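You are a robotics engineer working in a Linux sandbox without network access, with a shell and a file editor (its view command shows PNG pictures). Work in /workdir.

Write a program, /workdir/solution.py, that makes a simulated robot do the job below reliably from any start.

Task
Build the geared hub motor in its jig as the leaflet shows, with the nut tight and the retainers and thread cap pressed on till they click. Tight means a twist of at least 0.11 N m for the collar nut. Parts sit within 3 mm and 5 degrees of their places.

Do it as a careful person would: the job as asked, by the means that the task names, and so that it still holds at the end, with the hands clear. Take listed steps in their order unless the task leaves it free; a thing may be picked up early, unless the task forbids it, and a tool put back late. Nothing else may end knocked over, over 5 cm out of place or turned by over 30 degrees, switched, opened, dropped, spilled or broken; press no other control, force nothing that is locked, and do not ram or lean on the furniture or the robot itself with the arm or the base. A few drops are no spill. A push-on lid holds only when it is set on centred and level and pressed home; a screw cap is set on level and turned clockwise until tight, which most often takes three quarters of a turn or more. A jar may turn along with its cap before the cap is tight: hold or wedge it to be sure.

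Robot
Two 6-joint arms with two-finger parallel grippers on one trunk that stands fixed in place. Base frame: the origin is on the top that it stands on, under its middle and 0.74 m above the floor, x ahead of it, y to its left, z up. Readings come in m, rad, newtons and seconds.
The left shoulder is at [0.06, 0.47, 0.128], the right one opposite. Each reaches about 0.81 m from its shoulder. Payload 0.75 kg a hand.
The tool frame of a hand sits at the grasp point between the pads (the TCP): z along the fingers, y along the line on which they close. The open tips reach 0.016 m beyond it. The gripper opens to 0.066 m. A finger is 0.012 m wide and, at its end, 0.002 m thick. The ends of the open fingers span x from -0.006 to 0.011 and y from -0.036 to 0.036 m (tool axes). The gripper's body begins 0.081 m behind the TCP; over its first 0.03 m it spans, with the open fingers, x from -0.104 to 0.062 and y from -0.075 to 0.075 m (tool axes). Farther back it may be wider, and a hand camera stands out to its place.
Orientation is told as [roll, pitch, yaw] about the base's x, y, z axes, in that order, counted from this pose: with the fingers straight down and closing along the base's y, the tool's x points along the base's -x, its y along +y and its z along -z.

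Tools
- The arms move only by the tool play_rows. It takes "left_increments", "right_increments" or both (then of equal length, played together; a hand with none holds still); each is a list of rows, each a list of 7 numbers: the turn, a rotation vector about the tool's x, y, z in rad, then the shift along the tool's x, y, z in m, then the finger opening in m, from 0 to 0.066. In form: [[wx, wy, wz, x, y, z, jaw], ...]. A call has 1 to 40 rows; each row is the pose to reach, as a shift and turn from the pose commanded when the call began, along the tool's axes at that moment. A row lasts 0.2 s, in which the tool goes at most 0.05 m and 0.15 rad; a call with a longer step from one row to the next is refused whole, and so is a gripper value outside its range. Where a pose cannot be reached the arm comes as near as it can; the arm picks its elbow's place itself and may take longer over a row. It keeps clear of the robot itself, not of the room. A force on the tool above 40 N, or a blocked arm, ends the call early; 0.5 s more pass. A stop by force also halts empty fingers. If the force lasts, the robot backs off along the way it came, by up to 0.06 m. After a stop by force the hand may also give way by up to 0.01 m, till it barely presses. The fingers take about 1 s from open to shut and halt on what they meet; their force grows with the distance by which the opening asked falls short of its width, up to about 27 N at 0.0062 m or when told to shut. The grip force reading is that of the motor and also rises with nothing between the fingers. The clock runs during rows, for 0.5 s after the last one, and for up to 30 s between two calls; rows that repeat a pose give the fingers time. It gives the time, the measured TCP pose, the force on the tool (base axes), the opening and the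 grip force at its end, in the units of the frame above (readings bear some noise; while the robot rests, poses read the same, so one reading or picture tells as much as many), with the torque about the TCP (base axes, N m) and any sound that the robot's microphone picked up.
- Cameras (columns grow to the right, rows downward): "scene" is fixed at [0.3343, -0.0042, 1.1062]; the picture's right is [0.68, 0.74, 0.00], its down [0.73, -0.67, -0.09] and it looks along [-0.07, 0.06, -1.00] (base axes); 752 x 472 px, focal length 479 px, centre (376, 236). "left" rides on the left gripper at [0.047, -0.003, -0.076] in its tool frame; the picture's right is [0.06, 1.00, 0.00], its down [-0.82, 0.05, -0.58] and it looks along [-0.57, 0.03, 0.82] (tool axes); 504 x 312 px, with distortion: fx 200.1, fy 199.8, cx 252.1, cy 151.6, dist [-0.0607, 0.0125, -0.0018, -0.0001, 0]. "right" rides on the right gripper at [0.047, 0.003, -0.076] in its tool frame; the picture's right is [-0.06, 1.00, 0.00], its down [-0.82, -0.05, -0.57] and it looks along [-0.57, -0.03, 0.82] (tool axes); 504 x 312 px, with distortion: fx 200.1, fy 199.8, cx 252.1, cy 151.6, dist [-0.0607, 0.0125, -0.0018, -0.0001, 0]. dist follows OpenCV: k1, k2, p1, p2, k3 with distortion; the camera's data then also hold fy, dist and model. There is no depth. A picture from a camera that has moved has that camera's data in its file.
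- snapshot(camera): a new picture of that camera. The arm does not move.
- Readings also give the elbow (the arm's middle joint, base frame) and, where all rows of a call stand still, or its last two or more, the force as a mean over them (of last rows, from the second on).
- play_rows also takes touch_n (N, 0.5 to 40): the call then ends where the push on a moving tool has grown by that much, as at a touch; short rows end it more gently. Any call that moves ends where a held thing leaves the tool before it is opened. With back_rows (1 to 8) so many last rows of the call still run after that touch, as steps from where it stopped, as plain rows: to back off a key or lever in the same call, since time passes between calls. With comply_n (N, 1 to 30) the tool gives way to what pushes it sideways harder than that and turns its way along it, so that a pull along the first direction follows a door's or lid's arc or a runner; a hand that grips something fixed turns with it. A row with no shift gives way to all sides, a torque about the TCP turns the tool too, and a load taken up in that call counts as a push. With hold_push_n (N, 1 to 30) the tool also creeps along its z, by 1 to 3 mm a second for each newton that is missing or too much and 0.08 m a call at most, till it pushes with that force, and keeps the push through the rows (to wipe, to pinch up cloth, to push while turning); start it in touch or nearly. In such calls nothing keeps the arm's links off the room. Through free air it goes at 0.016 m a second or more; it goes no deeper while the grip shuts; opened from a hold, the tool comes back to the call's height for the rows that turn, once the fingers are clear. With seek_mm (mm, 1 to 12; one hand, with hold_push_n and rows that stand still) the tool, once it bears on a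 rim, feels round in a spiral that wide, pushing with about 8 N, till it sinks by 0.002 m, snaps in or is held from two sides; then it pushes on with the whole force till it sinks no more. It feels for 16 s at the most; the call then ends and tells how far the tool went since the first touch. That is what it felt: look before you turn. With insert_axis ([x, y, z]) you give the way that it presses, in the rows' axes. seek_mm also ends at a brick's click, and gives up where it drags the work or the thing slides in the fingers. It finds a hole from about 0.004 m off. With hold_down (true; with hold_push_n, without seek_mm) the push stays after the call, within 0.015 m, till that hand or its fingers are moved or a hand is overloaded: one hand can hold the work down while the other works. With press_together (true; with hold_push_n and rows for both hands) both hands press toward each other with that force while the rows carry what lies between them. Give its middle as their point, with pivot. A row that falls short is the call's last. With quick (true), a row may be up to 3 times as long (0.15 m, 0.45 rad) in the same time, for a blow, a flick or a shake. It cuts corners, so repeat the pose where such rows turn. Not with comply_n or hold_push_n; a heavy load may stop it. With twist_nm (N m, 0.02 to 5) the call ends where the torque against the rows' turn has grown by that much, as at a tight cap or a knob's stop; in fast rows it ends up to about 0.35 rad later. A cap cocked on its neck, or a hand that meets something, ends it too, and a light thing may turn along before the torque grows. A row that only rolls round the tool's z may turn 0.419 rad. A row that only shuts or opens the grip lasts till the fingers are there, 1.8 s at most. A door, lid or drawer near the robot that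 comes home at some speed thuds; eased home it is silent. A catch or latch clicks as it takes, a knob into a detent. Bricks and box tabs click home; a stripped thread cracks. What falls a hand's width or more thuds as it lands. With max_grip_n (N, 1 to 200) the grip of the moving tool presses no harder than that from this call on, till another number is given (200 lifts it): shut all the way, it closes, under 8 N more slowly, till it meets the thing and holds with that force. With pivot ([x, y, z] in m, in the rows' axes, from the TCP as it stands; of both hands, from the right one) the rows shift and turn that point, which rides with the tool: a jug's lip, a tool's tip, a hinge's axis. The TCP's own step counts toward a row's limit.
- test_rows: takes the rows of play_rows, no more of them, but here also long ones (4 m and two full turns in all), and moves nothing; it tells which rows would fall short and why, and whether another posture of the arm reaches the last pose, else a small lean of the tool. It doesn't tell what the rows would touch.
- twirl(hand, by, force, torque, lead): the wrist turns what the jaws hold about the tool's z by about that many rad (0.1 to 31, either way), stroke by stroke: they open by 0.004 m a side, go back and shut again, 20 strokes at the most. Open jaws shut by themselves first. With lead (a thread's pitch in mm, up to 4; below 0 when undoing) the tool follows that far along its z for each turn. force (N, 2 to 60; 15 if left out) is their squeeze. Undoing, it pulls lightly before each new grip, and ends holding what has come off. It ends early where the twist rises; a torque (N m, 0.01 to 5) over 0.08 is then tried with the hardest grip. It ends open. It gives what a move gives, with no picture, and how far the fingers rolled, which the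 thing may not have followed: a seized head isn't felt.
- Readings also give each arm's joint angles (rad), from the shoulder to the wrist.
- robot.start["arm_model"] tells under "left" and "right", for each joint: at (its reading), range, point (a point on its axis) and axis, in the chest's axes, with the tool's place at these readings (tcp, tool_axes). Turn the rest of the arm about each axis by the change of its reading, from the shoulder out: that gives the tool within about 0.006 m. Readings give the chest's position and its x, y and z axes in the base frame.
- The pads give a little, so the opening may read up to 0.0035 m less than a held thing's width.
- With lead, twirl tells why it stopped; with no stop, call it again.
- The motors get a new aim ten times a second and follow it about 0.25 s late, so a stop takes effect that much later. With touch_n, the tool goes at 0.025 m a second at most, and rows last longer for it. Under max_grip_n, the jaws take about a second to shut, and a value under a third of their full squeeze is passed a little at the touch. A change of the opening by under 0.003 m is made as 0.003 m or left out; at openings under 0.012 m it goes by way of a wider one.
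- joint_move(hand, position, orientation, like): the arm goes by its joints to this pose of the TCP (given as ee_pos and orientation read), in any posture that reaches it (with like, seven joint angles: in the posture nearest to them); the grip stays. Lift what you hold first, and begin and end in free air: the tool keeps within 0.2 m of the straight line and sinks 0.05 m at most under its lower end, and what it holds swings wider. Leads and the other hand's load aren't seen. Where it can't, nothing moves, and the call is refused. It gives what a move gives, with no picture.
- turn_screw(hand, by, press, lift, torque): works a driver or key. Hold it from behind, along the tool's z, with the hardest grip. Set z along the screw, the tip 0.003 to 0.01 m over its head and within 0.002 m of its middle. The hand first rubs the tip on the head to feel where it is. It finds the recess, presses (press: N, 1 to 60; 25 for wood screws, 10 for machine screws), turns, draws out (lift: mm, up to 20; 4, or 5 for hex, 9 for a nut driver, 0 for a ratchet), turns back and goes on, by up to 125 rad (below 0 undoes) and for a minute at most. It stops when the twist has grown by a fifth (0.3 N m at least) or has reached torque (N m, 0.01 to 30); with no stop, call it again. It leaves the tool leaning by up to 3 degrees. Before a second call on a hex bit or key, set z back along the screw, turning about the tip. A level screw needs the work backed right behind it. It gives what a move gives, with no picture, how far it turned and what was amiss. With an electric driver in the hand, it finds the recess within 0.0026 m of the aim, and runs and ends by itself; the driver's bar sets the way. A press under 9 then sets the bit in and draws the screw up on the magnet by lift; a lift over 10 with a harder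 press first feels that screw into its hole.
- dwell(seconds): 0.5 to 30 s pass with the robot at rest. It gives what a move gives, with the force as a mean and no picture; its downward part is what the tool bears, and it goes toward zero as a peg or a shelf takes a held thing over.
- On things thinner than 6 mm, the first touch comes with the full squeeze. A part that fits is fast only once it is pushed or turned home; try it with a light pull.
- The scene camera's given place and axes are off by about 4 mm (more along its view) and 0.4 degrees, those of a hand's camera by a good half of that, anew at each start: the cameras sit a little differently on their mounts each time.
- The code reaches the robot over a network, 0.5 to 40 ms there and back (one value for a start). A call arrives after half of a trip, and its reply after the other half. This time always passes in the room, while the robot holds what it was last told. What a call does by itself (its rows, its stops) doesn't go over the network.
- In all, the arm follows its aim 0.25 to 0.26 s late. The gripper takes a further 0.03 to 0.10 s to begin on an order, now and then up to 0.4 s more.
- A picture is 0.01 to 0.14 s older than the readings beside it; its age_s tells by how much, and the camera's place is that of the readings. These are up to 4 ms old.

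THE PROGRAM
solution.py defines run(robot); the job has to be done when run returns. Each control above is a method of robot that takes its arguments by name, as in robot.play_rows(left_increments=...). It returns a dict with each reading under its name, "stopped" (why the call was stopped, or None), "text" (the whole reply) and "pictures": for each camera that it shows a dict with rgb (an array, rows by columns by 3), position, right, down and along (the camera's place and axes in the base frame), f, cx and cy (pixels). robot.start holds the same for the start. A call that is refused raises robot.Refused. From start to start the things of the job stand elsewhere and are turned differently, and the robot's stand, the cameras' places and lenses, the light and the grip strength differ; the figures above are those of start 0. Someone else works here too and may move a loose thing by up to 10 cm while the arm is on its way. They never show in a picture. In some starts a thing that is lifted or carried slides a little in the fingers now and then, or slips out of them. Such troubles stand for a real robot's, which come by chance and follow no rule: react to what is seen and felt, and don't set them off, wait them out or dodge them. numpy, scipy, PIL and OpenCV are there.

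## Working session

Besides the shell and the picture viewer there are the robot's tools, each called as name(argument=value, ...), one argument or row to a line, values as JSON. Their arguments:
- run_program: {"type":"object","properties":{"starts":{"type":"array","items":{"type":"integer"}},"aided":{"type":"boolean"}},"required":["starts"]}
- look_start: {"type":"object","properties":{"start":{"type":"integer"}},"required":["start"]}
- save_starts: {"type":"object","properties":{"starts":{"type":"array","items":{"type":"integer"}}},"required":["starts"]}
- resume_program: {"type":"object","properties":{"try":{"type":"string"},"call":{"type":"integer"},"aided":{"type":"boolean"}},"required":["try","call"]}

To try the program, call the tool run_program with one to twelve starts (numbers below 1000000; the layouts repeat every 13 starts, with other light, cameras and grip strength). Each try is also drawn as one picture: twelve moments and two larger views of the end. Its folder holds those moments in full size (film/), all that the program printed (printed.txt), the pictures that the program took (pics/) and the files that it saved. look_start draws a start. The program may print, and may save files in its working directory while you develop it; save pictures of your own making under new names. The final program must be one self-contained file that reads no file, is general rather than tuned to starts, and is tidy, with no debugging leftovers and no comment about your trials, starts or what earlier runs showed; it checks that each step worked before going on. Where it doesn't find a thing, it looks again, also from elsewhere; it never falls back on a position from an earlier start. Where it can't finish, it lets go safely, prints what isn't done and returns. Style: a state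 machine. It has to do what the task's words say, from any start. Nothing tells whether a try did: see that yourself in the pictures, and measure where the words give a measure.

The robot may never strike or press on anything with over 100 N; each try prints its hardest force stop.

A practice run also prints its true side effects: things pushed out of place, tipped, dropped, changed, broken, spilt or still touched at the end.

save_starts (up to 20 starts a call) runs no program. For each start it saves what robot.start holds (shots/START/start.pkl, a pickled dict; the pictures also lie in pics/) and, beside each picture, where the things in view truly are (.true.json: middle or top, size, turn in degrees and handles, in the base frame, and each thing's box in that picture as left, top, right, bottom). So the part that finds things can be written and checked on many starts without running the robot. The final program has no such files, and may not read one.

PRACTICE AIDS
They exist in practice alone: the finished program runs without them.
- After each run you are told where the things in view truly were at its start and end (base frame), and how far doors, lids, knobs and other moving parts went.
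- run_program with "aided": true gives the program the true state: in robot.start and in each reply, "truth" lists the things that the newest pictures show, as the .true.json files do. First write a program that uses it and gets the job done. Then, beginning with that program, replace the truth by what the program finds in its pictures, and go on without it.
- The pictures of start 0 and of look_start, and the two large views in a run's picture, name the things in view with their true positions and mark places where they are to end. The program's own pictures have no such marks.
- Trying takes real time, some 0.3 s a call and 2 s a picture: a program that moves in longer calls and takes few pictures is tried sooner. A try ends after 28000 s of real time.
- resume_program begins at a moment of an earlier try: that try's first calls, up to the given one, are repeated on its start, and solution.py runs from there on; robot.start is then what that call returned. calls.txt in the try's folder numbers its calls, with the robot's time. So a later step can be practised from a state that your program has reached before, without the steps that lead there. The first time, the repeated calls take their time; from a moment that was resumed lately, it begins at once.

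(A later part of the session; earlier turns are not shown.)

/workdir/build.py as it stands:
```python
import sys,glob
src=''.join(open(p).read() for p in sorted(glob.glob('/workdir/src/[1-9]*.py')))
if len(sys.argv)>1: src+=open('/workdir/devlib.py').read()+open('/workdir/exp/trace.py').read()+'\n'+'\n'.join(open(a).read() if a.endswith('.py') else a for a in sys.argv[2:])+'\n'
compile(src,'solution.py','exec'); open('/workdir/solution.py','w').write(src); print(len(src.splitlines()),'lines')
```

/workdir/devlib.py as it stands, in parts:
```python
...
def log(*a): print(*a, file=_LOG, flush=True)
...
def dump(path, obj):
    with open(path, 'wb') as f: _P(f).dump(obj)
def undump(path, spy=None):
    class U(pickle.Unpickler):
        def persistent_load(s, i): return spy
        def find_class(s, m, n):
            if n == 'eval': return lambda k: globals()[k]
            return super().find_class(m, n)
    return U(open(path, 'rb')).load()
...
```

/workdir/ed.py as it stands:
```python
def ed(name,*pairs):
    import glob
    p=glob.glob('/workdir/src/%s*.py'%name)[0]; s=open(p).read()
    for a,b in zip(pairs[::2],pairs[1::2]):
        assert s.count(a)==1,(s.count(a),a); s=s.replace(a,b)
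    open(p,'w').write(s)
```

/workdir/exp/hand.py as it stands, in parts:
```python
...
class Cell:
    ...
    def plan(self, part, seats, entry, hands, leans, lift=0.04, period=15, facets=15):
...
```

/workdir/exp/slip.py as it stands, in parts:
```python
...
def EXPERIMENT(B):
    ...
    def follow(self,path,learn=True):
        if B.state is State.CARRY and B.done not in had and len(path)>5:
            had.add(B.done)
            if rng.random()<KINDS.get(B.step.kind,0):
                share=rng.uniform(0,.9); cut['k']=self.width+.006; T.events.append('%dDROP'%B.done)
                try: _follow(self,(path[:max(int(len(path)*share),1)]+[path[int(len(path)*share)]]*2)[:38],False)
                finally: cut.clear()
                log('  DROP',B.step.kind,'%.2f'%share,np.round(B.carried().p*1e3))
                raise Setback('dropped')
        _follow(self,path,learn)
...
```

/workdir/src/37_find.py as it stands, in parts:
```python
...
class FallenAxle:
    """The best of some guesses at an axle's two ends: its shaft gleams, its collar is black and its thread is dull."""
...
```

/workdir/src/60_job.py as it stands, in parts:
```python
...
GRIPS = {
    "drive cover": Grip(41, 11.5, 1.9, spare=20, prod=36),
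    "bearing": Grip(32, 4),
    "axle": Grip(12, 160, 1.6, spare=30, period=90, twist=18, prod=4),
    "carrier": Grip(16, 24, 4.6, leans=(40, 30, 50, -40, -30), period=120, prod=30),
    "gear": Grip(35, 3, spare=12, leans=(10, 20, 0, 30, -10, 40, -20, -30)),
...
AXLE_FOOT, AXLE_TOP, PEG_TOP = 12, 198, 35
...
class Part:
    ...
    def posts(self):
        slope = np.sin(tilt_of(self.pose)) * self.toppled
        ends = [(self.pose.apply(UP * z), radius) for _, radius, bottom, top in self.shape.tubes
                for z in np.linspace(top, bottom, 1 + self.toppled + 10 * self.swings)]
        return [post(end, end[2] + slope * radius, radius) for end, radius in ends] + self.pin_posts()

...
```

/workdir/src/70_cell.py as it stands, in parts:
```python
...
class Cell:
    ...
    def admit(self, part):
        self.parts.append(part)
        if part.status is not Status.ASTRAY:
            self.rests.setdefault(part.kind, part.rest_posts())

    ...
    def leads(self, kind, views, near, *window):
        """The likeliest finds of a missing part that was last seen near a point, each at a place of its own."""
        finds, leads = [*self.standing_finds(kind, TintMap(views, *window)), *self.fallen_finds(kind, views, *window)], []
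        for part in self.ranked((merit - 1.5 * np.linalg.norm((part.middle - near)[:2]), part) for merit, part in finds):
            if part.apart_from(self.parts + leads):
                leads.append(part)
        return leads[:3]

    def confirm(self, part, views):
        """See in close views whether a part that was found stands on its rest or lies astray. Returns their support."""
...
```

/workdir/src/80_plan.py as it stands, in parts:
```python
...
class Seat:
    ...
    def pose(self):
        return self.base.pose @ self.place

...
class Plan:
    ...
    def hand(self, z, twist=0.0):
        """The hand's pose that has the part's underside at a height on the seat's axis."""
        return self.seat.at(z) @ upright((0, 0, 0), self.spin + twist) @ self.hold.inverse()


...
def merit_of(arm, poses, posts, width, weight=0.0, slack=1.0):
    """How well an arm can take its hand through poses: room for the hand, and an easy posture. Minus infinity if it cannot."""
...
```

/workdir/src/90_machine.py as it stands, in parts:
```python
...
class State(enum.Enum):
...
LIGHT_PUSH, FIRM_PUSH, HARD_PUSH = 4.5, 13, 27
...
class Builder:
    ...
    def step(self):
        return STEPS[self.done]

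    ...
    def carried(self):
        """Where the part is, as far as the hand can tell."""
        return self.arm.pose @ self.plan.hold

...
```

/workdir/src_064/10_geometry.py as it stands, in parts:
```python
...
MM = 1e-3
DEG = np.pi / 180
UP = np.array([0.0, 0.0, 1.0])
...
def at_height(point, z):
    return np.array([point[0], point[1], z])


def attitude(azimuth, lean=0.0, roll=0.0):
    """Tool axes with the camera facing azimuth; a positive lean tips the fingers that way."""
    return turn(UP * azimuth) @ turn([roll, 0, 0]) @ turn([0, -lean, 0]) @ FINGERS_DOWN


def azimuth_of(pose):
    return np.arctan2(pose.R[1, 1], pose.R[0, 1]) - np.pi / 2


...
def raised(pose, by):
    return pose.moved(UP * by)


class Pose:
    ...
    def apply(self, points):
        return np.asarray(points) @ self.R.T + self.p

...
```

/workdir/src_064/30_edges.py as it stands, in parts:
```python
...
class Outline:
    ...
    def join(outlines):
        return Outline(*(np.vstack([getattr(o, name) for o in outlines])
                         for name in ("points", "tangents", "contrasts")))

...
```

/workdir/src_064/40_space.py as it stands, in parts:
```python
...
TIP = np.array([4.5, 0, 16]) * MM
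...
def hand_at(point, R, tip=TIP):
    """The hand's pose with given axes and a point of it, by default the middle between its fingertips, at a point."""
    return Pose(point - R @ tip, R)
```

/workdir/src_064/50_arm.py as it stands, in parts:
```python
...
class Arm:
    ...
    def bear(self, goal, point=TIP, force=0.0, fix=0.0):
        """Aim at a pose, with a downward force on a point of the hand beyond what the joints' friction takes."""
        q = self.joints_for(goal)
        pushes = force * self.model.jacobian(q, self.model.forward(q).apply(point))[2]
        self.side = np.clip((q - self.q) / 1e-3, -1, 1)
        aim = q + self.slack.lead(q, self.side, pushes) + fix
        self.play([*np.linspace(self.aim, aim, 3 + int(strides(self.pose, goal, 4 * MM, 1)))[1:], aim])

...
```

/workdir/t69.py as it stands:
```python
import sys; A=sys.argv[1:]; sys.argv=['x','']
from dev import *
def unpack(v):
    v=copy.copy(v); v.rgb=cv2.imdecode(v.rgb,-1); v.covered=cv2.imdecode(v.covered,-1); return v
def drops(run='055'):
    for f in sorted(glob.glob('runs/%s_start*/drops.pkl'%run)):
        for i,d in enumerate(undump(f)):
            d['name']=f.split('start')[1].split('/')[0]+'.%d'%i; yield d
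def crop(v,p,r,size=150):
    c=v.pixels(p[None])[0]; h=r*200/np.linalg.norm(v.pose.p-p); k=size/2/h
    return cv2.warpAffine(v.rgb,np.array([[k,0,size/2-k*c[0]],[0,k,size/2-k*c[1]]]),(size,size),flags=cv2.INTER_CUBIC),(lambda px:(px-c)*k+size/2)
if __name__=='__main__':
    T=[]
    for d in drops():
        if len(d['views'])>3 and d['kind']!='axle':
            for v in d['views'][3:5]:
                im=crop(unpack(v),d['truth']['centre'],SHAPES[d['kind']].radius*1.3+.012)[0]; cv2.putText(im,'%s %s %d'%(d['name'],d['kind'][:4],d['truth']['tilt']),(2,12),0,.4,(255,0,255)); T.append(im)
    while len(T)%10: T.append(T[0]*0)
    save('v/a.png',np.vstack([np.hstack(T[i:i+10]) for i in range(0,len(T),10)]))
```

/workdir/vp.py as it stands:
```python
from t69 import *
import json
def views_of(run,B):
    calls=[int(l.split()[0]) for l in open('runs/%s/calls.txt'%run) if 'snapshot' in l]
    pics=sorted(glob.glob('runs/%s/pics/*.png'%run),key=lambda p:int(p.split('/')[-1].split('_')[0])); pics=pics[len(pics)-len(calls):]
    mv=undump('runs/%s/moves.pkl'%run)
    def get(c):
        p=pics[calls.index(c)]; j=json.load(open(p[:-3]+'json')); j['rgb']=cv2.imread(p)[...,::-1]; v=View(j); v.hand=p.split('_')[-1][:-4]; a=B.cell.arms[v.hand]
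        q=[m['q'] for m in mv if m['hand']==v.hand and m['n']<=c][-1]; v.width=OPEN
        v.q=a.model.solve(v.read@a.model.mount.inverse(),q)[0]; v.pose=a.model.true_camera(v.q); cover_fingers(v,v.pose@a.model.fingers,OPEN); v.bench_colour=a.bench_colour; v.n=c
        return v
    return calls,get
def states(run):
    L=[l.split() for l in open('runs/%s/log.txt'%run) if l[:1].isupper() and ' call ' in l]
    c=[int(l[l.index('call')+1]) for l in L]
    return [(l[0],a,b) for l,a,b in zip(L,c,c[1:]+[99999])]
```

View /workdir/v/a.png

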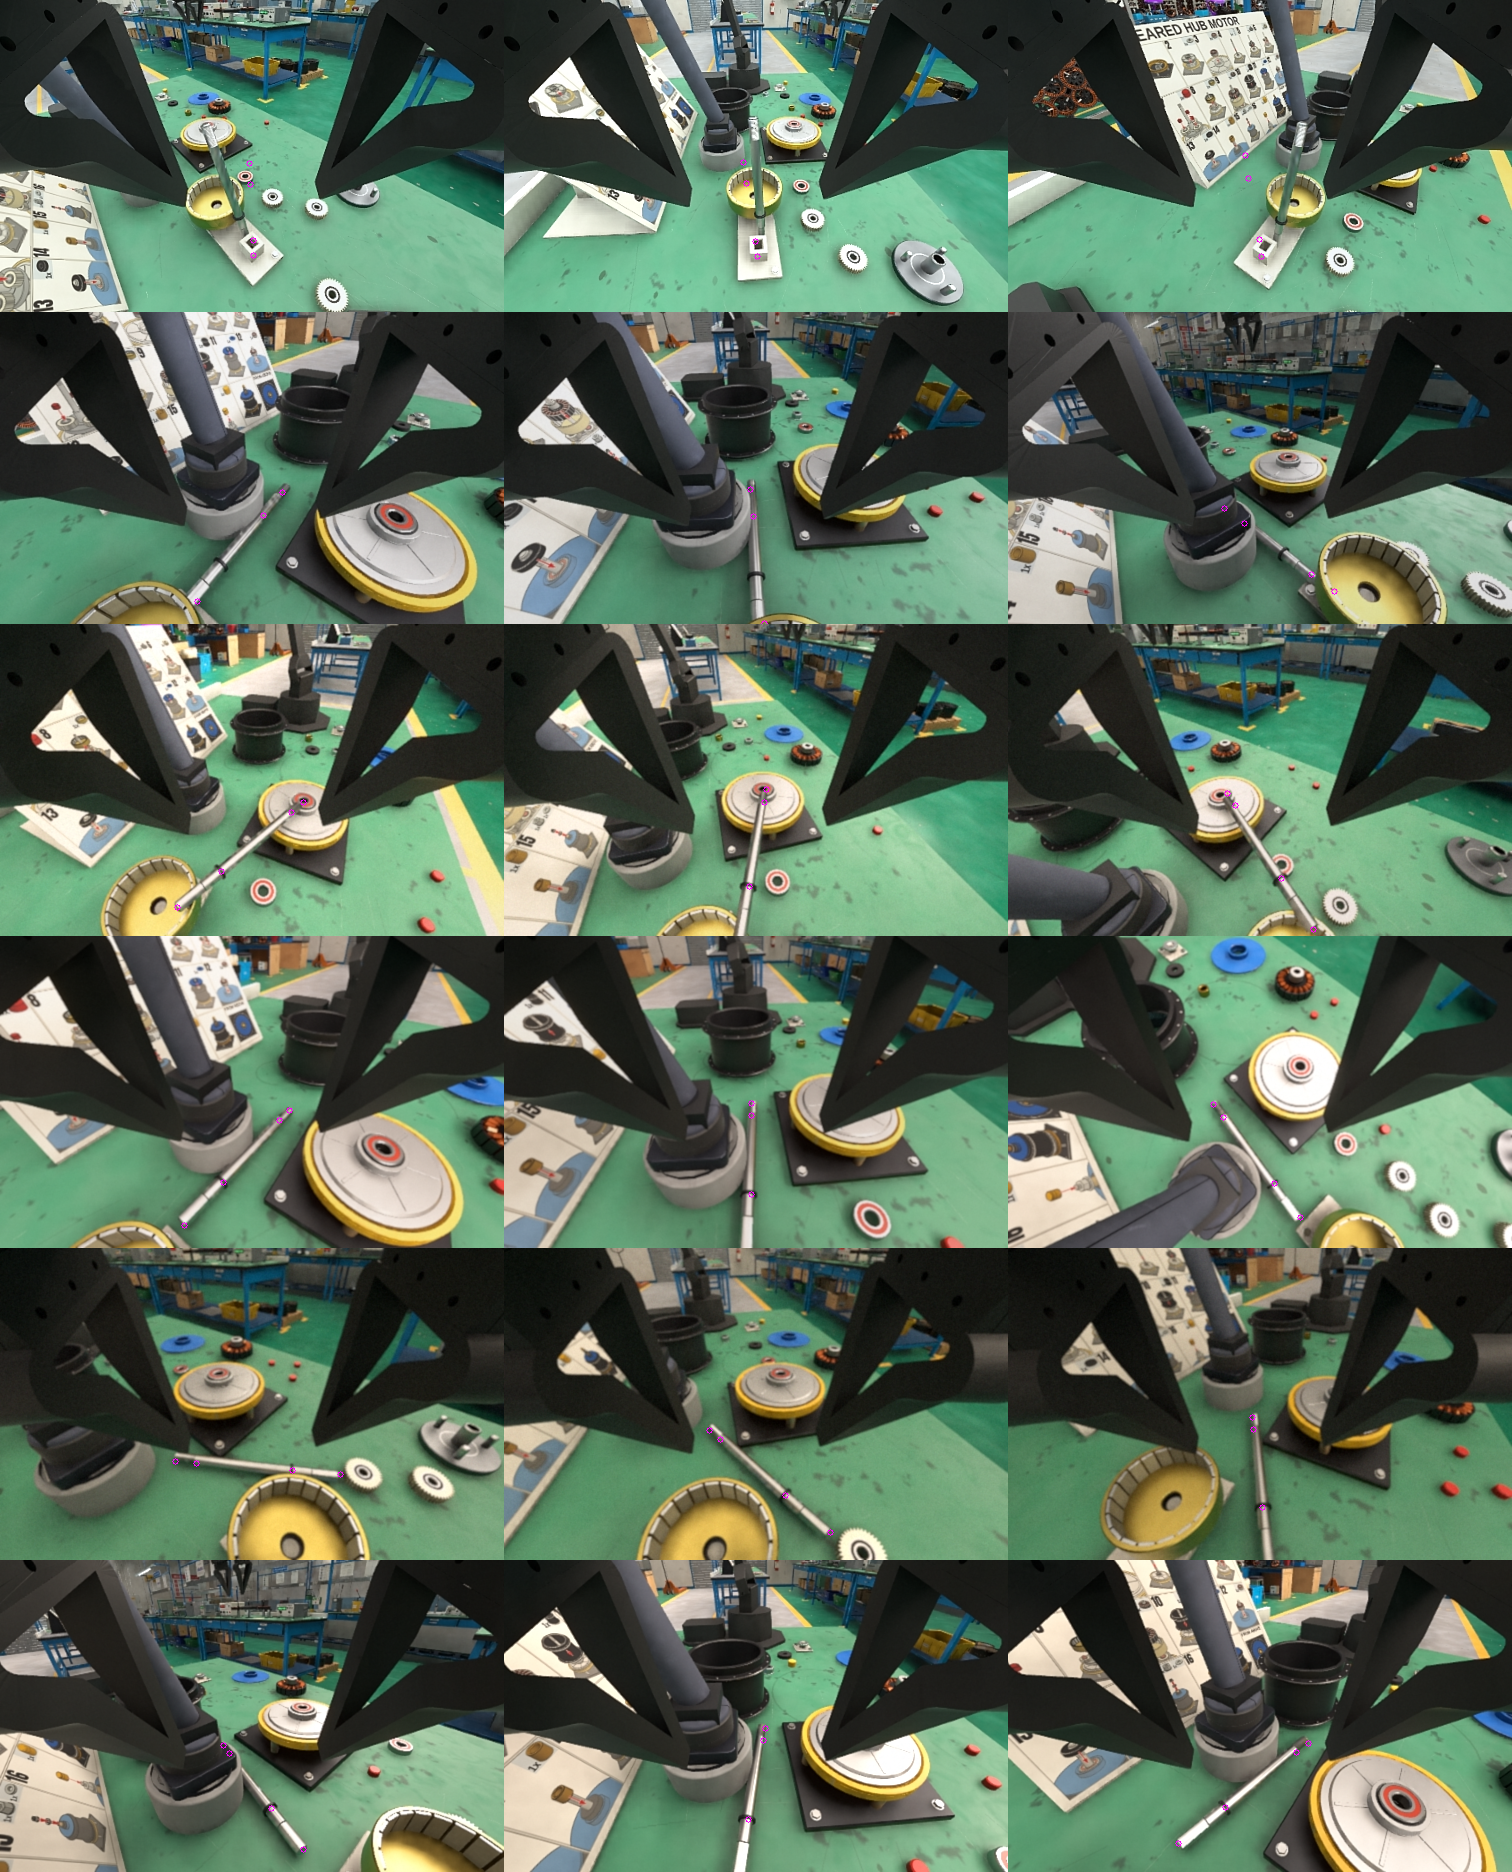

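```bash
cd /workdir && for r in 048 050 052 056 057 058 059 060 061 062 063; do for d in runs/${r}_start*; do [ -f $d/log.txt ] && echo "$(basename $d) $(grep -c '^CHOOSE' $d/log.txt) $(grep '^EVENTS' $d/log.txt | cut -c8-170)"; done; done 2>/dev/null | grep -v DROP | cut -c1-190
```

```text
048_start23 42 
048_start24 25 
048_start25 22 
048_start26 27 
048_start27 15 
048_start28 30 
048_start29 26 
048_start30 25 
048_start31 32 
048_start32 29 
050_start33 10 
050_start34 22 
050_start35 21 
050_start36 32 
050_start37 22 
050_start38 21 
050_start39 21 
050_start40 22 
050_start41 22 
050_start42 21 
052_start43 21 
052_start44 27 
052_start45 21 
052_start46 21 
052_start47 22 
052_start48 0 
052_start49 24 
052_start50 22 
052_start51 21 
052_start52 22 
056_start48 21 
056_start53 22 
056_start54 32 
056_start55 21 
056_start56 22 
056_start57 21 
056_start58 21 
056_start59 21 
056_start60 21 
056_start61 21 
057_start48 0 
058_start48 0 
059_start48 0 
060_start54 24 
062_start0 65 ret:92(-1)>0(-1) ret:86(90)>175(-1)>84(90)>0(0) nut:97(-1)>65(-1)>89(-1)>95(-1)>97(-1)>98(-1)! cap:88(-1)>177(-1)>87(-1)>0(-1) spa:68(-1)! bea:!
062_start11 44 ret:86(90)>174(-1)>175(-1)>174(-1)>89(90)! ret:175(180)>90(90)>0(0) nut:110(-1)>88(-1)>95(-1)! cap:89(-1)>0(-1) spa:0(0) gea:89(90)>0(-1)
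062_start3 49 ret:88(-1)>175(-1)>89(-1)>0(-1) ret:89(-1)>174(-1)>90(-1)>0(-1) nut:102(-1)>74(-1)! cap:87(-1)>0(-1) spa:88(90)>0(0) bea:!
062_start9 82 ret:86(-1)>176(-1)>176(-1)>176(-1)>176(-1)! ret:86(90)>176(180)>87(90)>0(0) nut:164(-1)>99(-1) cap:88(-1)>0(-1) spa:0(90) gea:35(-1)>16(-1)>16(-1)!
```

```bash
cd /workdir && python - <<'E'
import glob,re
for d in sorted(glob.glob('runs/0[456][0-9]_start*')):
    r=d[5:8]
    if r not in('047','048','050','052','056','061','063'): continue
    try: L=open(d+'/log.txt').read().splitlines()
    except: 
        try: print(d[5:],open(d+'/printed.txt').read().strip()[-100:])
        except: pass
        continue
    ev=[];cur=None;last=''
    for l in L:
        m=re.match(r'([A-Z_]+) (\d+) (.*?) call',l)
        if m: cur=m.groups()
        if 'SETBACK' in l and ('left the' in l): ev.append('%s/%s'%(cur[2],cur[0][:4]))
    print(d[5:],'last',cur[1],ev) if ev else None
E
```

```text
047_start13 last 11 ['retainer/PRES']
047_start15 last 10 ['bell/CARR', 'bell/RECO', 'bell/RECO']
047_start16 last 11 ['bell/CARR', 'bell/CARR', 'bell/CARR', 'bell/CARR']
047_start17 last 11 ['bell/CARR', 'bell/CARR']
047_start19 last 10 ['bell/RECO', 'bell/CARR', 'bell/RECO', 'bell/CARR', 'bell/RECO', 'bell/RECO', 'bell/RECO', 'bell/CARR']
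047_start20 last 11 ['bell/RECO', 'bell/RECO']
048_start23 last 17 ['retainer/PRES', 'retainer/PRES', 'retainer/PRES']
048_start24 last 20 ['retainer/PRES', 'retainer/PRES', 'retainer/PRES']
048_start28 last 20 ['retainer/PRES', 'retainer/PRES', 'retainer/PRES']
048_start29 last 18 ['retainer/PRES', 'retainer/PRES', 'retainer/PRES', 'retainer/PRES', 'retainer/PRES', 'retainer/PRES', 'retainer/PRES', 'retainer/PRES', 'bearing/GRAS', 'nut/CARR']
048_start30 last 20 ['top cover/GRAS', 'bearing/CARR']
048_start32 last 20 ['retainer/PRES']
050_start33 last 9 ['retainer/PRES', 'retainer/PRES', 'retainer/PRES', 'retainer/PRES', 'retainer/PRES', 'retainer/PRES', 'retainer/PRES']
050_start34 last 20 ['retainer/PRES', 'retainer/PRES', 'retainer/PRES']
050_start36 last 18 ['retainer/PRES', 'retainer/PRES', 'retainer/PRES', 'retainer/PRES', 'retainer/PRES']
050_start37 last 20 ['drive cover/GRAS', 'retainer/PRES', 'retainer/PRES', 'retainer/PRES']
050_start38 last 20 ['retainer/PRES', 'retainer/PRES', 'retainer/PRES', 'retainer/PRES', 'retainer/PRES', 'retainer/PRES']
050_start40 last 20 ['retainer/PRES', 'retainer/PRES', 'retainer/PRES']
052_start49 last 20 ['shell/CARR', 'washer/CARR']
056_start53 last 20 ['carrier/CARR']
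056_start54 last 17 ['washer/CARR']
061_start63 last 20 ['top cover/GRAS', 'bearing/CARR']
061_start65 last 10 ['retainer/CARR']
063_start72 last 12 ['drive cover/GRAS']
063_start76 last 14 ['stator/CARR']
```

```bash
cd /workdir && sed -n '/^def fixed_posts/,/^def [a-z_]*(/p;/^def hand_balls/,/^def gaps(/p' src/40_space.py src/37_find.py | head -110; grep -n -A8 "^def attitude\|^def hand_at\|^def azimuth_of\|^def upright\|^def yaw_of" src/*.py | grep -v '^--' | cut -d- -f3- | head -60
```

```text
def fixed_posts(views):
    """All that stands fixed. The leaflet leans back behind the pole, as far to the sides as no view shows the bench there."""
    line = np.linspace([-0.16, -0.33, 0], [-0.16, 0.33, 0], 67)
    hidden = np.ones(len(line), bool)
    for view in views:
        hidden &= ~view.sees(line) | (sample(tints_of(view)[..., 0].copy(), view.pixels(line)) < 0.8)
    right, left = (line[hidden] if hidden.any() else line)[[0, -1], 1]
    leaflet = [post((-0.27 - 0.35 * z, (left + right) / 2), z + 0.05, 0, (0.2, (left - right) / 2 + 0.025)) for z in np.arange(6) * 0.05]
    return np.array([*FIXED_POSTS, *leaflet])


def box_points(x0, x1, half, z0, z1):
def hand_balls(width):
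    """The hand as balls (x, y, z, radius) in its own axes."""
    finger = FINGER_POINTS + [0, width / 2, 0]
    return np.vstack([balls(finger, 0), balls(finger * [1, -1, 1], 0), balls(BODY_POINTS, 3 * MM), balls(WRIST_POINTS, 0.036)])


def solid_hand(width):
    """The hand with the room between its fingers filled, so that nothing gets between them."""
    return np.vstack([hand_balls(width), hand_balls(width / 3)[:2 * len(FINGER_POINTS):3]])


def load_balls(shape, pose):
    """A held part as balls."""
    points = [[*radius * heading(angle)[:2], z] for _, radius, bottom, top in shape.tubes
              for z in np.linspace(bottom, top, int((top - bottom) / 0.012) + 2)
              for angle in np.linspace(0, 2 * np.pi, int(radius / 0.0015) + 4, endpoint=False)]
    return balls(pose.apply(points), 2 * MM)


def gaps_aside(x, y, posts):
    """For each post and point, the level distance between them."""
    px, py, _, radius, half_x, half_y, yaw = posts.T[..., None]
    along = np.abs((x - px) * np.cos(yaw) + (y - py) * np.sin(yaw)) - half_x
    across = np.abs((y - py) * np.cos(yaw) - (x - px) * np.sin(yaw)) - half_y
    return np.hypot(np.maximum(along, 0), np.maximum(across, 0)) + np.minimum(np.maximum(along, across), 0) - radius


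def gaps(cloud, pose, posts):
src/10_geometry.py:60:def attitude(azimuth, lean=0.0, roll=0.0):
    """Tool axes with the camera facing azimuth; a positive lean tips the fingers that way."""
    return turn(UP * azimuth) @ turn([roll, 0, 0]) @ turn([0, -lean, 0]) @ FINGERS_DOWN


src/10_geometry.py:65:def azimuth_of(pose):
    return np.arctan2(pose.R[1, 1], pose.R[0, 1]) - np.pi / 2


src/10_geometry.py:69:def yaw_of(pose):
    return np.arctan2(pose.R[1, 0], pose.R[0, 0])


def tilt_of(pose):
    return np.arccos(np.clip(pose.R[2, 2], -1, 1))


src/10_geometry.py:77:def upright(point, yaw=0.0):
    return Pose(point, turn(UP * yaw))


def raised(pose, by):
    return pose.moved(UP * by)


class Pose:
src/40_space.py:94:def hand_at(point, R, tip=TIP):
    """The hand's pose with given axes and a point of it, by default the middle between its fingertips, at a point."""
    return Pose(point - R @ tip, R)
```

```bash
cd /workdir && sed -n 1,45p src/40_space.py; cat > t88.py <<'E'
from vp import *
cases=[]
for s in (1,3,5,6,11):
    run='066_start%s'%s; B,n,M=undump('runs/%s/ck02s1.pkl'%run); C=B.cell; calls,get=views_of(run,B)
    st=[x for x in states(run) if x[0] in('SEARCH','INSPECT')][:2]
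    V=[get(c) for c in calls if st[0][1]<c<=st[0][2]]; W=[get(c) for c in calls if st[1][1]<c<=st[1][2]]
    p=B.lost.pose.p*[1,1,.4]; part=C.leads('axle',V,p,p[:2]-.18,p[:2]+.18)[0]; C.admit(part); C.confirm(part,W)
    if s==1: part.pose=FallenAxle(W,np.array([[[.059,-.112,.014],[.05,.073,.004]]])).pose
    cases.append((run,B,part))
for d in drops('065'):
    s=d['name'].split('.')[0]; B,n,M=undump('runs/065_start%s/ck02x.pkl'%s); C=B.cell; V=[unpack(v) for v in d['views']]; p=d['at']; L=C.leads('axle',V,p,p[:2]-.18,p[:2]+.18)
    if L and L[0].swings:
        part=L[0]; C.admit(part); C.confirm(part,[unpack(v) for v in d['close']]); cases.append(('065_'+s,B,part))
for c in cases: c[1].cell.bench.views=[]
dump('v/axcases.pkl',cases)
E
python t88.py; cat > t89.py <<'E'
from vp import *
for name,B,part in undump('v/axcases.pkl'):
    print(name,np.round(part.pose.p*1e3),np.round(part.top*1e3)); posts=B.cell.posts(part)
    for w in (.042,.028):
      for h in (175,160,145,130):
        best={}
        for arm,lean,roll,fl in itertools.product(B.cell.arms.values(),(0,10,-10,20,-20,30,-30,40,-40),(0,15,-15),(0,180)):
            g=part.pose.apply(UP*h*MM); tip=at_height(g,max(g[2]-.01,.0012)); H=hand_at(tip,attitude(azimuth_of(part.pose)+fl*DEG,lean*DEG,roll*DEG))
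            m=merit_of(arm,[raised(H,h*MM+.04-g[2]),H],posts,w,1.6,0.2)
            if m>best.get(abs(roll),(-np.inf,))[0]: best[abs(roll)]=(round(float(m),1),arm.hand[0],lean)
        print('   ',w,h,best)
E
python t89.py
```

```text
# ---------------------------------------------------------------- free space

TIP = np.array([4.5, 0, 16]) * MM
FINGER_SECTIONS = np.array([[16, 0, 9, 0, 2], [0, -6, 12.5, 1.5, 8.7], [-20, -13.4, 17, 3.6, 17],
                            [-40, -22, 25, 5, 24], [-52, -25, 27, 6, 26], [-72, -20, 18, 7, 27]])
HAND_BOXES = [(-21, 18, 77, -96, -72), (18, 38, 10, -92, -82), (38, 63, 14, -94, -70), (-38, -21, 40, -94, -84),
              (-108, -84, 25, -125, -92), (-84, -62, 25, -138, -99), (-62, -25, 25, -132, -108)]
ARM_FEET = ((0.06, 0.47), (0.06, -0.47))


def post(centre, top, radius, half=(0, 0), yaw=0.0):
    """An upright obstacle: a rectangle of given half sides, grown by a radius."""
    return [centre[0], centre[1], top, radius, *half, yaw]


# The camera pole, and the arms' feet with their boxes and eight-sided plates.
FIXED_POSTS = np.array([post((0, 0), 0.062, 0.05), post((0, 0), 0.11, 0.034), post((-0.012, 0), 0.2, 0.03), post((-0.05, 0), 1.0, 0.045)]
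                       + [post(foot, top, radius) for foot in ARM_FEET for top, radius in ((0.085, 0.075), (0.19, 0.06))]
                       + [post((x - 0.13, y), 0.072, 0.003, (0.07, 0.05)) for x, y in ARM_FEET]
                       + [post(foot, 0.022, 0.003, (0.098, 0.039), n * 45 * DEG) for foot in ARM_FEET for n in range(4)])


def fixed_posts(views):
    """All that stands fixed. The leaflet leans back behind the pole, as far to the sides as no view shows the bench there."""
    line = np.linspace([-0.16, -0.33, 0], [-0.16, 0.33, 0], 67)
    hidden = np.ones(len(line), bool)
    for view in views:
        hidden &= ~view.sees(line) | (sample(tints_of(view)[..., 0].copy(), view.pixels(line)) < 0.8)
    right, left = (line[hidden] if hidden.any() else line)[[0, -1], 1]
    leaflet = [post((-0.27 - 0.35 * z, (left + right) / 2), z + 0.05, 0, (0.2, (left - right) / 2 + 0.025)) for z in np.arange(6) * 0.05]
    return np.array([*FIXED_POSTS, *leaflet])


def box_points(x0, x1, half, z0, z1):
    axes = [np.linspace(a, b, int((b - a) / 8) + 2) for a, b in ((x0, x1), (-half, half))]
    return np.stack(np.meshgrid(*axes, [z0, z1]), -1).reshape(-1, 3)


def finger_points():
    heights = np.r_[np.arange(16, -20, -4), np.arange(-20, -73, -8)]
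    sections = np.array([np.interp(-heights, -FINGER_SECTIONS[:, 0], column) for column in FINGER_SECTIONS.T]).T
    return np.array([[x, y, z] for z, x0, x1, y0, y1 in sections for x in np.linspace(x0, x1, 5) for y in (y0, y1)])

066_start1 [  59. -112.   14.] [50. 74.  4.]
    0.042 175 {}
    0.042 160 {}
    0.042 145 {}
    0.042 130 {}
    0.028 175 {}
    0.028 160 {}
    0.028 145 {}
    0.028 130 {}
066_start3 [ 103. -150.   65.] [177.  20.  72.]
    0.042 175 {0: (2.8, 'r', 10), 15: (2.7, 'r', 30)}
    0.042 160 {0: (2.8, 'r', 0), 15: (2.7, 'r', 30)}
    0.042 145 {0: (2.8, 'r', 0), 15: (2.7, 'r', 20)}
    0.042 130 {0: (2.8, 'r', 0), 15: (2.7, 'r', -20)}
    0.028 175 {0: (2.8, 'r', 10), 15: (2.7, 'r', 30)}
    0.028 160 {0: (2.8, 'r', 0), 15: (2.7, 'r', 30)}
    0.028 145 {0: (2.8, 'r', 0), 15: (2.7, 'r', 20)}
    0.028 130 {0: (2.8, 'r', 0), 15: (2.7, 'r', -20)}
066_start5 [ 54. -92.  12.] [63. 94.  4.]
    0.042 175 {0: (0.4, 'r', 10)}
    0.042 160 {0: (1.1, 'l', 10)}
    0.042 145 {}
    0.042 130 {}
    0.028 175 {0: (0.6, 'r', 10)}
    0.028 160 {0: (1.1, 'l', 10)}
    0.028 145 {}
    0.028 130 {}
066_start6 [ 159. -202.   15.] [ 59. -45.   4.]
    0.042 175 {0: (0.1, 'r', -10)}
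    0.042 160 {}
    0.042 145 {}
    0.042 130 {}
    0.028 175 {0: (0.3, 'r', -10)}
    0.028 160 {}
    0.028 145 {}
    0.028 130 {}
066_start11 [  35. -120.   14.] [71. 62.  2.]
    0.042 175 {}
    0.042 160 {}
    0.042 145 {}
    0.042 130 {}
    0.028 175 {}
    0.028 160 {}
    0.028 145 {}
    0.028 130 {}
065_1 [  54. -130.   90.] [210. -78.   2.]
    0.042 175 {0: (1.9, 'r', 0)}
    0.042 160 {0: (2.7, 'r', 0)}
    0.042 145 {15: (2.7, 'r', 10), 0: (2.7, 'r', 0)}
    0.042 130 {15: (2.7, 'r', 0), 0: (2.7, 'r', 0)}
    0.028 175 {0: (1.9, 'r', 0)}
    0.028 160 {15: (1.5, 'r', 0), 0: (2.7, 'r', 0)}
    0.028 145 {15: (2.7, 'r', 10), 0: (2.7, 'r', 0)}
    0.028 130 {15: (2.7, 'r', 0), 0: (2.7, 'r', 0)}
065_11 [  27. -103.    9.] [78. 75.  2.]
    0.042 175 {}
    0.042 160 {}
    0.042 145 {}
    0.042 130 {}
    0.028 175 {}
    0.028 160 {}
    0.028 145 {}
    0.028 130 {}
065_3 [ 41. -73.   4.] [ 219. -128.    8.]
    0.042 175 {0: (1.9, 'r', 0)}
    0.042 160 {0: (1.8, 'r', 0)}
    0.042 145 {0: (1.8, 'r', 0)}
    0.042 130 {}
    0.028 175 {0: (1.9, 'r', 0)}
    0.028 160 {0: (1.8, 'r', 0)}
    0.028 145 {0: (1.8, 'r', 0)}
    0.028 130 {}
065_4 [ 186. -255.    8.] [ 202. -440.    8.]
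    0.042 175 {}
    0.042 160 {}
    0.042 145 {}
    0.042 130 {}
    0.028 175 {}
    0.028 160 {}
    0.028 145 {}
    0.028 130 {0: (-0.8, 'r', -10)}
065_5 [ 57. -77.  15.] [ 56. 108.   6.]
    0.042 175 {}
    0.042 160 {0: (0.3, 'r', 10)}
    0.042 145 {0: (0.8, 'l', 10)}
    0.042 130 {}
    0.028 175 {}
    0.028 160 {0: (0.3, 'r', 10)}
    0.028 145 {0: (1.0, 'l', 10)}
    0.028 130 {}
065_6 [ 167. -190.   15.] [ 52. -44.   4.]
    0.042 175 {}
    0.042 160 {}
    0.042 145 {}
    0.042 130 {}
    0.028 175 {}
    0.028 160 {0: (0.9, 'r', -10)}
    0.028 145 {}
    0.028 130 {}
```

```bash
cd /workdir && cat > t90.py <<'E'
from vp import *
for name,B,part in undump('v/axcases.pkl'):
    if name[-2:] in('t3','_1','_3'): continue
    print(name,np.round(part.pose.p*1e3),np.round(part.top*1e3)); posts=B.cell.posts(part); out=[]
    for w in (.028,):
      for h in range(180,0,-12):
        best=(-np.inf,)
        for arm,lean,dv,fl in itertools.product(B.cell.arms.values(),(0,10,-10,20,-20,30,-30,40,-40),(0,20,-20),(0,180)):
            g=part.pose.apply(UP*h*MM); tip=at_height(g,max(g[2]-.008,.0012)+TIP[0]*abs(np.sin(lean*DEG))); H=hand_at(tip,attitude(azimuth_of(part.pose)+(fl+dv)*DEG,lean*DEG))
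            m=merit_of(arm,[raised(H,.1),H],posts,w,1.6,0.2)-abs(dv)*.05
            if m>best[0]: best=(round(float(m),1),arm.hand[0],lean,dv)
        if len(best)>1: out.append('%d:%s'%(h,','.join(map(str,best))))
    print('   ',*out)
E
python t90.py
```

```text
066_start1 [  59. -112.   14.] [50. 74.  4.]
    72:-0.7,r,-20,20 60:0.7,r,20,0 48:1.2,r,10,0 36:1.4,l,0,0 24:1.0,l,10,0
066_start5 [ 54. -92.  12.] [63. 94.  4.]
    180:1.5,r,10,0 168:1.5,r,0,0 156:1.5,l,10,0 144:1.3,l,20,0 132:0.6,l,30,0 48:-0.4,r,-20,20 36:0.7,r,20,0 24:1.5,r,10,0
066_start6 [ 159. -202.   15.] [ 59. -45.   4.]
    180:1.2,r,-20,0 168:1.0,r,-10,0 156:-0.7,l,0,20 120:0.9,r,10,-20 108:1.9,l,20,0 96:1.9,l,20,0 84:1.9,l,30,0 72:1.9,l,30,0 60:1.4,r,40,20 48:1.5,r,-30,20 36:2.4,r,40,0 24:2.5,r,30,0 12:2.6,r,-10,0
066_start11 [  35. -120.   14.] [71. 62.  2.]
    72:-0.5,r,-20,20 60:0.6,r,-20,0 48:2.3,r,-10,0 36:2.5,r,-10,0 24:2.5,r,0,0 12:2.5,r,0,0
065_11 [  27. -103.    9.] [78. 75.  2.]
    48:0.6,r,40,0 36:1.1,r,20,0 24:1.6,r,-10,0 12:1.7,r,-10,0
065_4 [ 186. -255.    8.] [ 202. -440.    8.]
    180:-0.7,r,-30,-20 168:-0.2,r,-30,-20 156:0.3,r,-30,-20 144:0.9,r,-30,-20 132:0.9,r,-30,-20 120:1.7,r,-20,0 108:1.7,r,20,0 96:1.9,r,-10,0 84:1.9,r,-10,0 72:1.9,r,-10,0 60:1.9,r,10,0 48:-0.3,r,20,-20 24:-0.3,r,-20,20 12:1.7,r,10,0
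065_5 [ 57. -77.  15.] [ 56. 108.   6.]
    180:1.8,r,10,0 168:1.4,r,10,0 156:1.3,r,0,0 144:1.4,l,10,0 132:1.0,l,20,0 120:0.2,l,30,0 108:-0.9,l,40,-20 36:-0.3,r,-20,20 24:1.3,r,20,0 12:1.6,r,10,0
065_6 [ 167. -190.   15.] [ 52. -44.   4.]
    180:1.5,r,40,0 168:1.7,r,-20,0 156:0.7,r,-10,0 120:-0.7,r,20,-20 108:1.5,r,10,0 96:1.9,l,20,0 84:2.2,l,20,0 72:2.6,l,30,0 60:2.5,l,30,0 48:2.5,l,40,0 36:2.6,r,20,0 24:2.6,r,10,0 12:2.7,r,0,0
```

```bash
cd /workdir && python - <<'E'
from ed import ed
ed('60','''    twist: float = 5            # the step by which it is turned if it will not go in
''','', 'spare=30, period=90, twist=18, prod=4','spare=16, period=90, prod=4')
ed('37','/ 16 - 0.35','/ 16 - 0.15')
ed('90','''a turn (steps).''','a turn (degrees).',
'''NUDGES = [(0, 0, 0), (0, 0, 0), (1.2, 0, 1), (-1.2, 0, -1), (0, 1.2, 2), (0, -1.2, -2),
          (0, 0, 0), (0, 0, 2.5), (1.7, 1.7, 1.5), (-1.7, -1.7, -1.5), (1.7, -1.7, 0.5), (-1.7, 1.7, -0.5)]''',
'''NUDGES = [(0, 0, 0), (0, 0, 0), (1.2, 0, 5), (-1.2, 0, -5), (0, 1.2, 10), (0, -1.2, -10),
          (0, 0, 0), (0, 0, 0), (1.7, 1.7, 15), (-1.7, -1.7, -15), (1.7, -1.7, 3), (-1.7, 1.7, -3)]''',
'twist * GRIPS[self.part.kind].twist * DEG','twist * DEG',
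'LIGHT_GRIP = 8','LIGHT_GRIP = 4',
'''            return State.RELEASE
        self.trouble = f"the {step.kind} would not go in"
        self.height = min(z, step.entry * MM)
''','''            return State.RELEASE
        self.trouble = f"the {step.kind} would not go in"
        self.height = min(z, step.entry * MM)
        if step.kind == "axle" and z < SOCKET_TOP * MM and self.nudges % 2 and self.feel_round(z):
            return State.INSERT
''',
'''    def try_again(self, state):''','''    def feel_round(self, z):
        """Turn a keyed part to and fro while it bears on its socket. Returns whether it has sunk in."""
        for by in np.repeat([4, -4, 4], [11, 22, 11]) * DEG:
            self.plan.spin += by
            self.arm.bear(self.plan.hand(z - 3 * MM), self.plan.hold.p, LIGHT_PUSH)
            if self.carried().p[2] < z - 2.5 * MM:
                return True
        return False

    def try_again(self, state):''')
ed('60','AXLE_FOOT, AXLE_TOP, PEG_TOP = 12, 198, 35','AXLE_FOOT, AXLE_TOP, PEG_TOP, SOCKET_TOP = 12, 198, 35, 41')
E
cat exp/axdrop.py | head -20; cat > exp/slip2.py <<'E'
SEED=3
E
python build.py dev exp/slip.py "KINDS={'axle':1}" "UNTIL=3"; sed -i 's/share=rng.uniform(0,.9)/share=rng.uniform(*SHARE)/; s/^SEED=0/SEED=0; SHARE=(0,.9)/' exp/slip.py; python build.py dev exp/slip.py "KINDS={'axle':1}" "UNTIL=3" "SHARE=(.4,.95)" "SEED=1"
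```

```text
_E=EXPERIMENT
KINDS={'axle':1}
def pack(v):
    w=slim(v); w.rgb=cv2.imencode('.png',v.rgb)[1]; w.covered=cv2.imencode('.png',v.covered)[1]; w.stains=w.looks=None; return w
def EXPERIMENT(B):
    def search(self):
        C=self.cell; point=self.lost.pose.p*[1,1,.4]
        near=C.sight(point,.27,count=3); high=C.sweep(HIGH_VIEWS,np.array([.01,0,0]))
        ts=[dict(t,centre=to_map(t['centre'])) for v in near+high for t in v.truth or [] if NAMES.get(t['name'])=='axle']; t=ts[-1] if ts else None; close=[]
        if t:
            try: close=C.sight(t['centre'],.23,count=3)
            except Setback: pass
        print(np.round(point*1e3),t and (np.round(t['centre']*1e3),t['tilt']),len(close))
        dump('drops.pkl',[dict(kind='axle',at=point,truth=t,views=[pack(v) for v in near],high=[pack(v) for v in high],close=[pack(v) for v in close])]); checkpoint(self,'x')
        return State.FINISH
    Builder.search=search; Builder.finish=lambda s:0
    _E(B)
2780 lines
2782 lines
```

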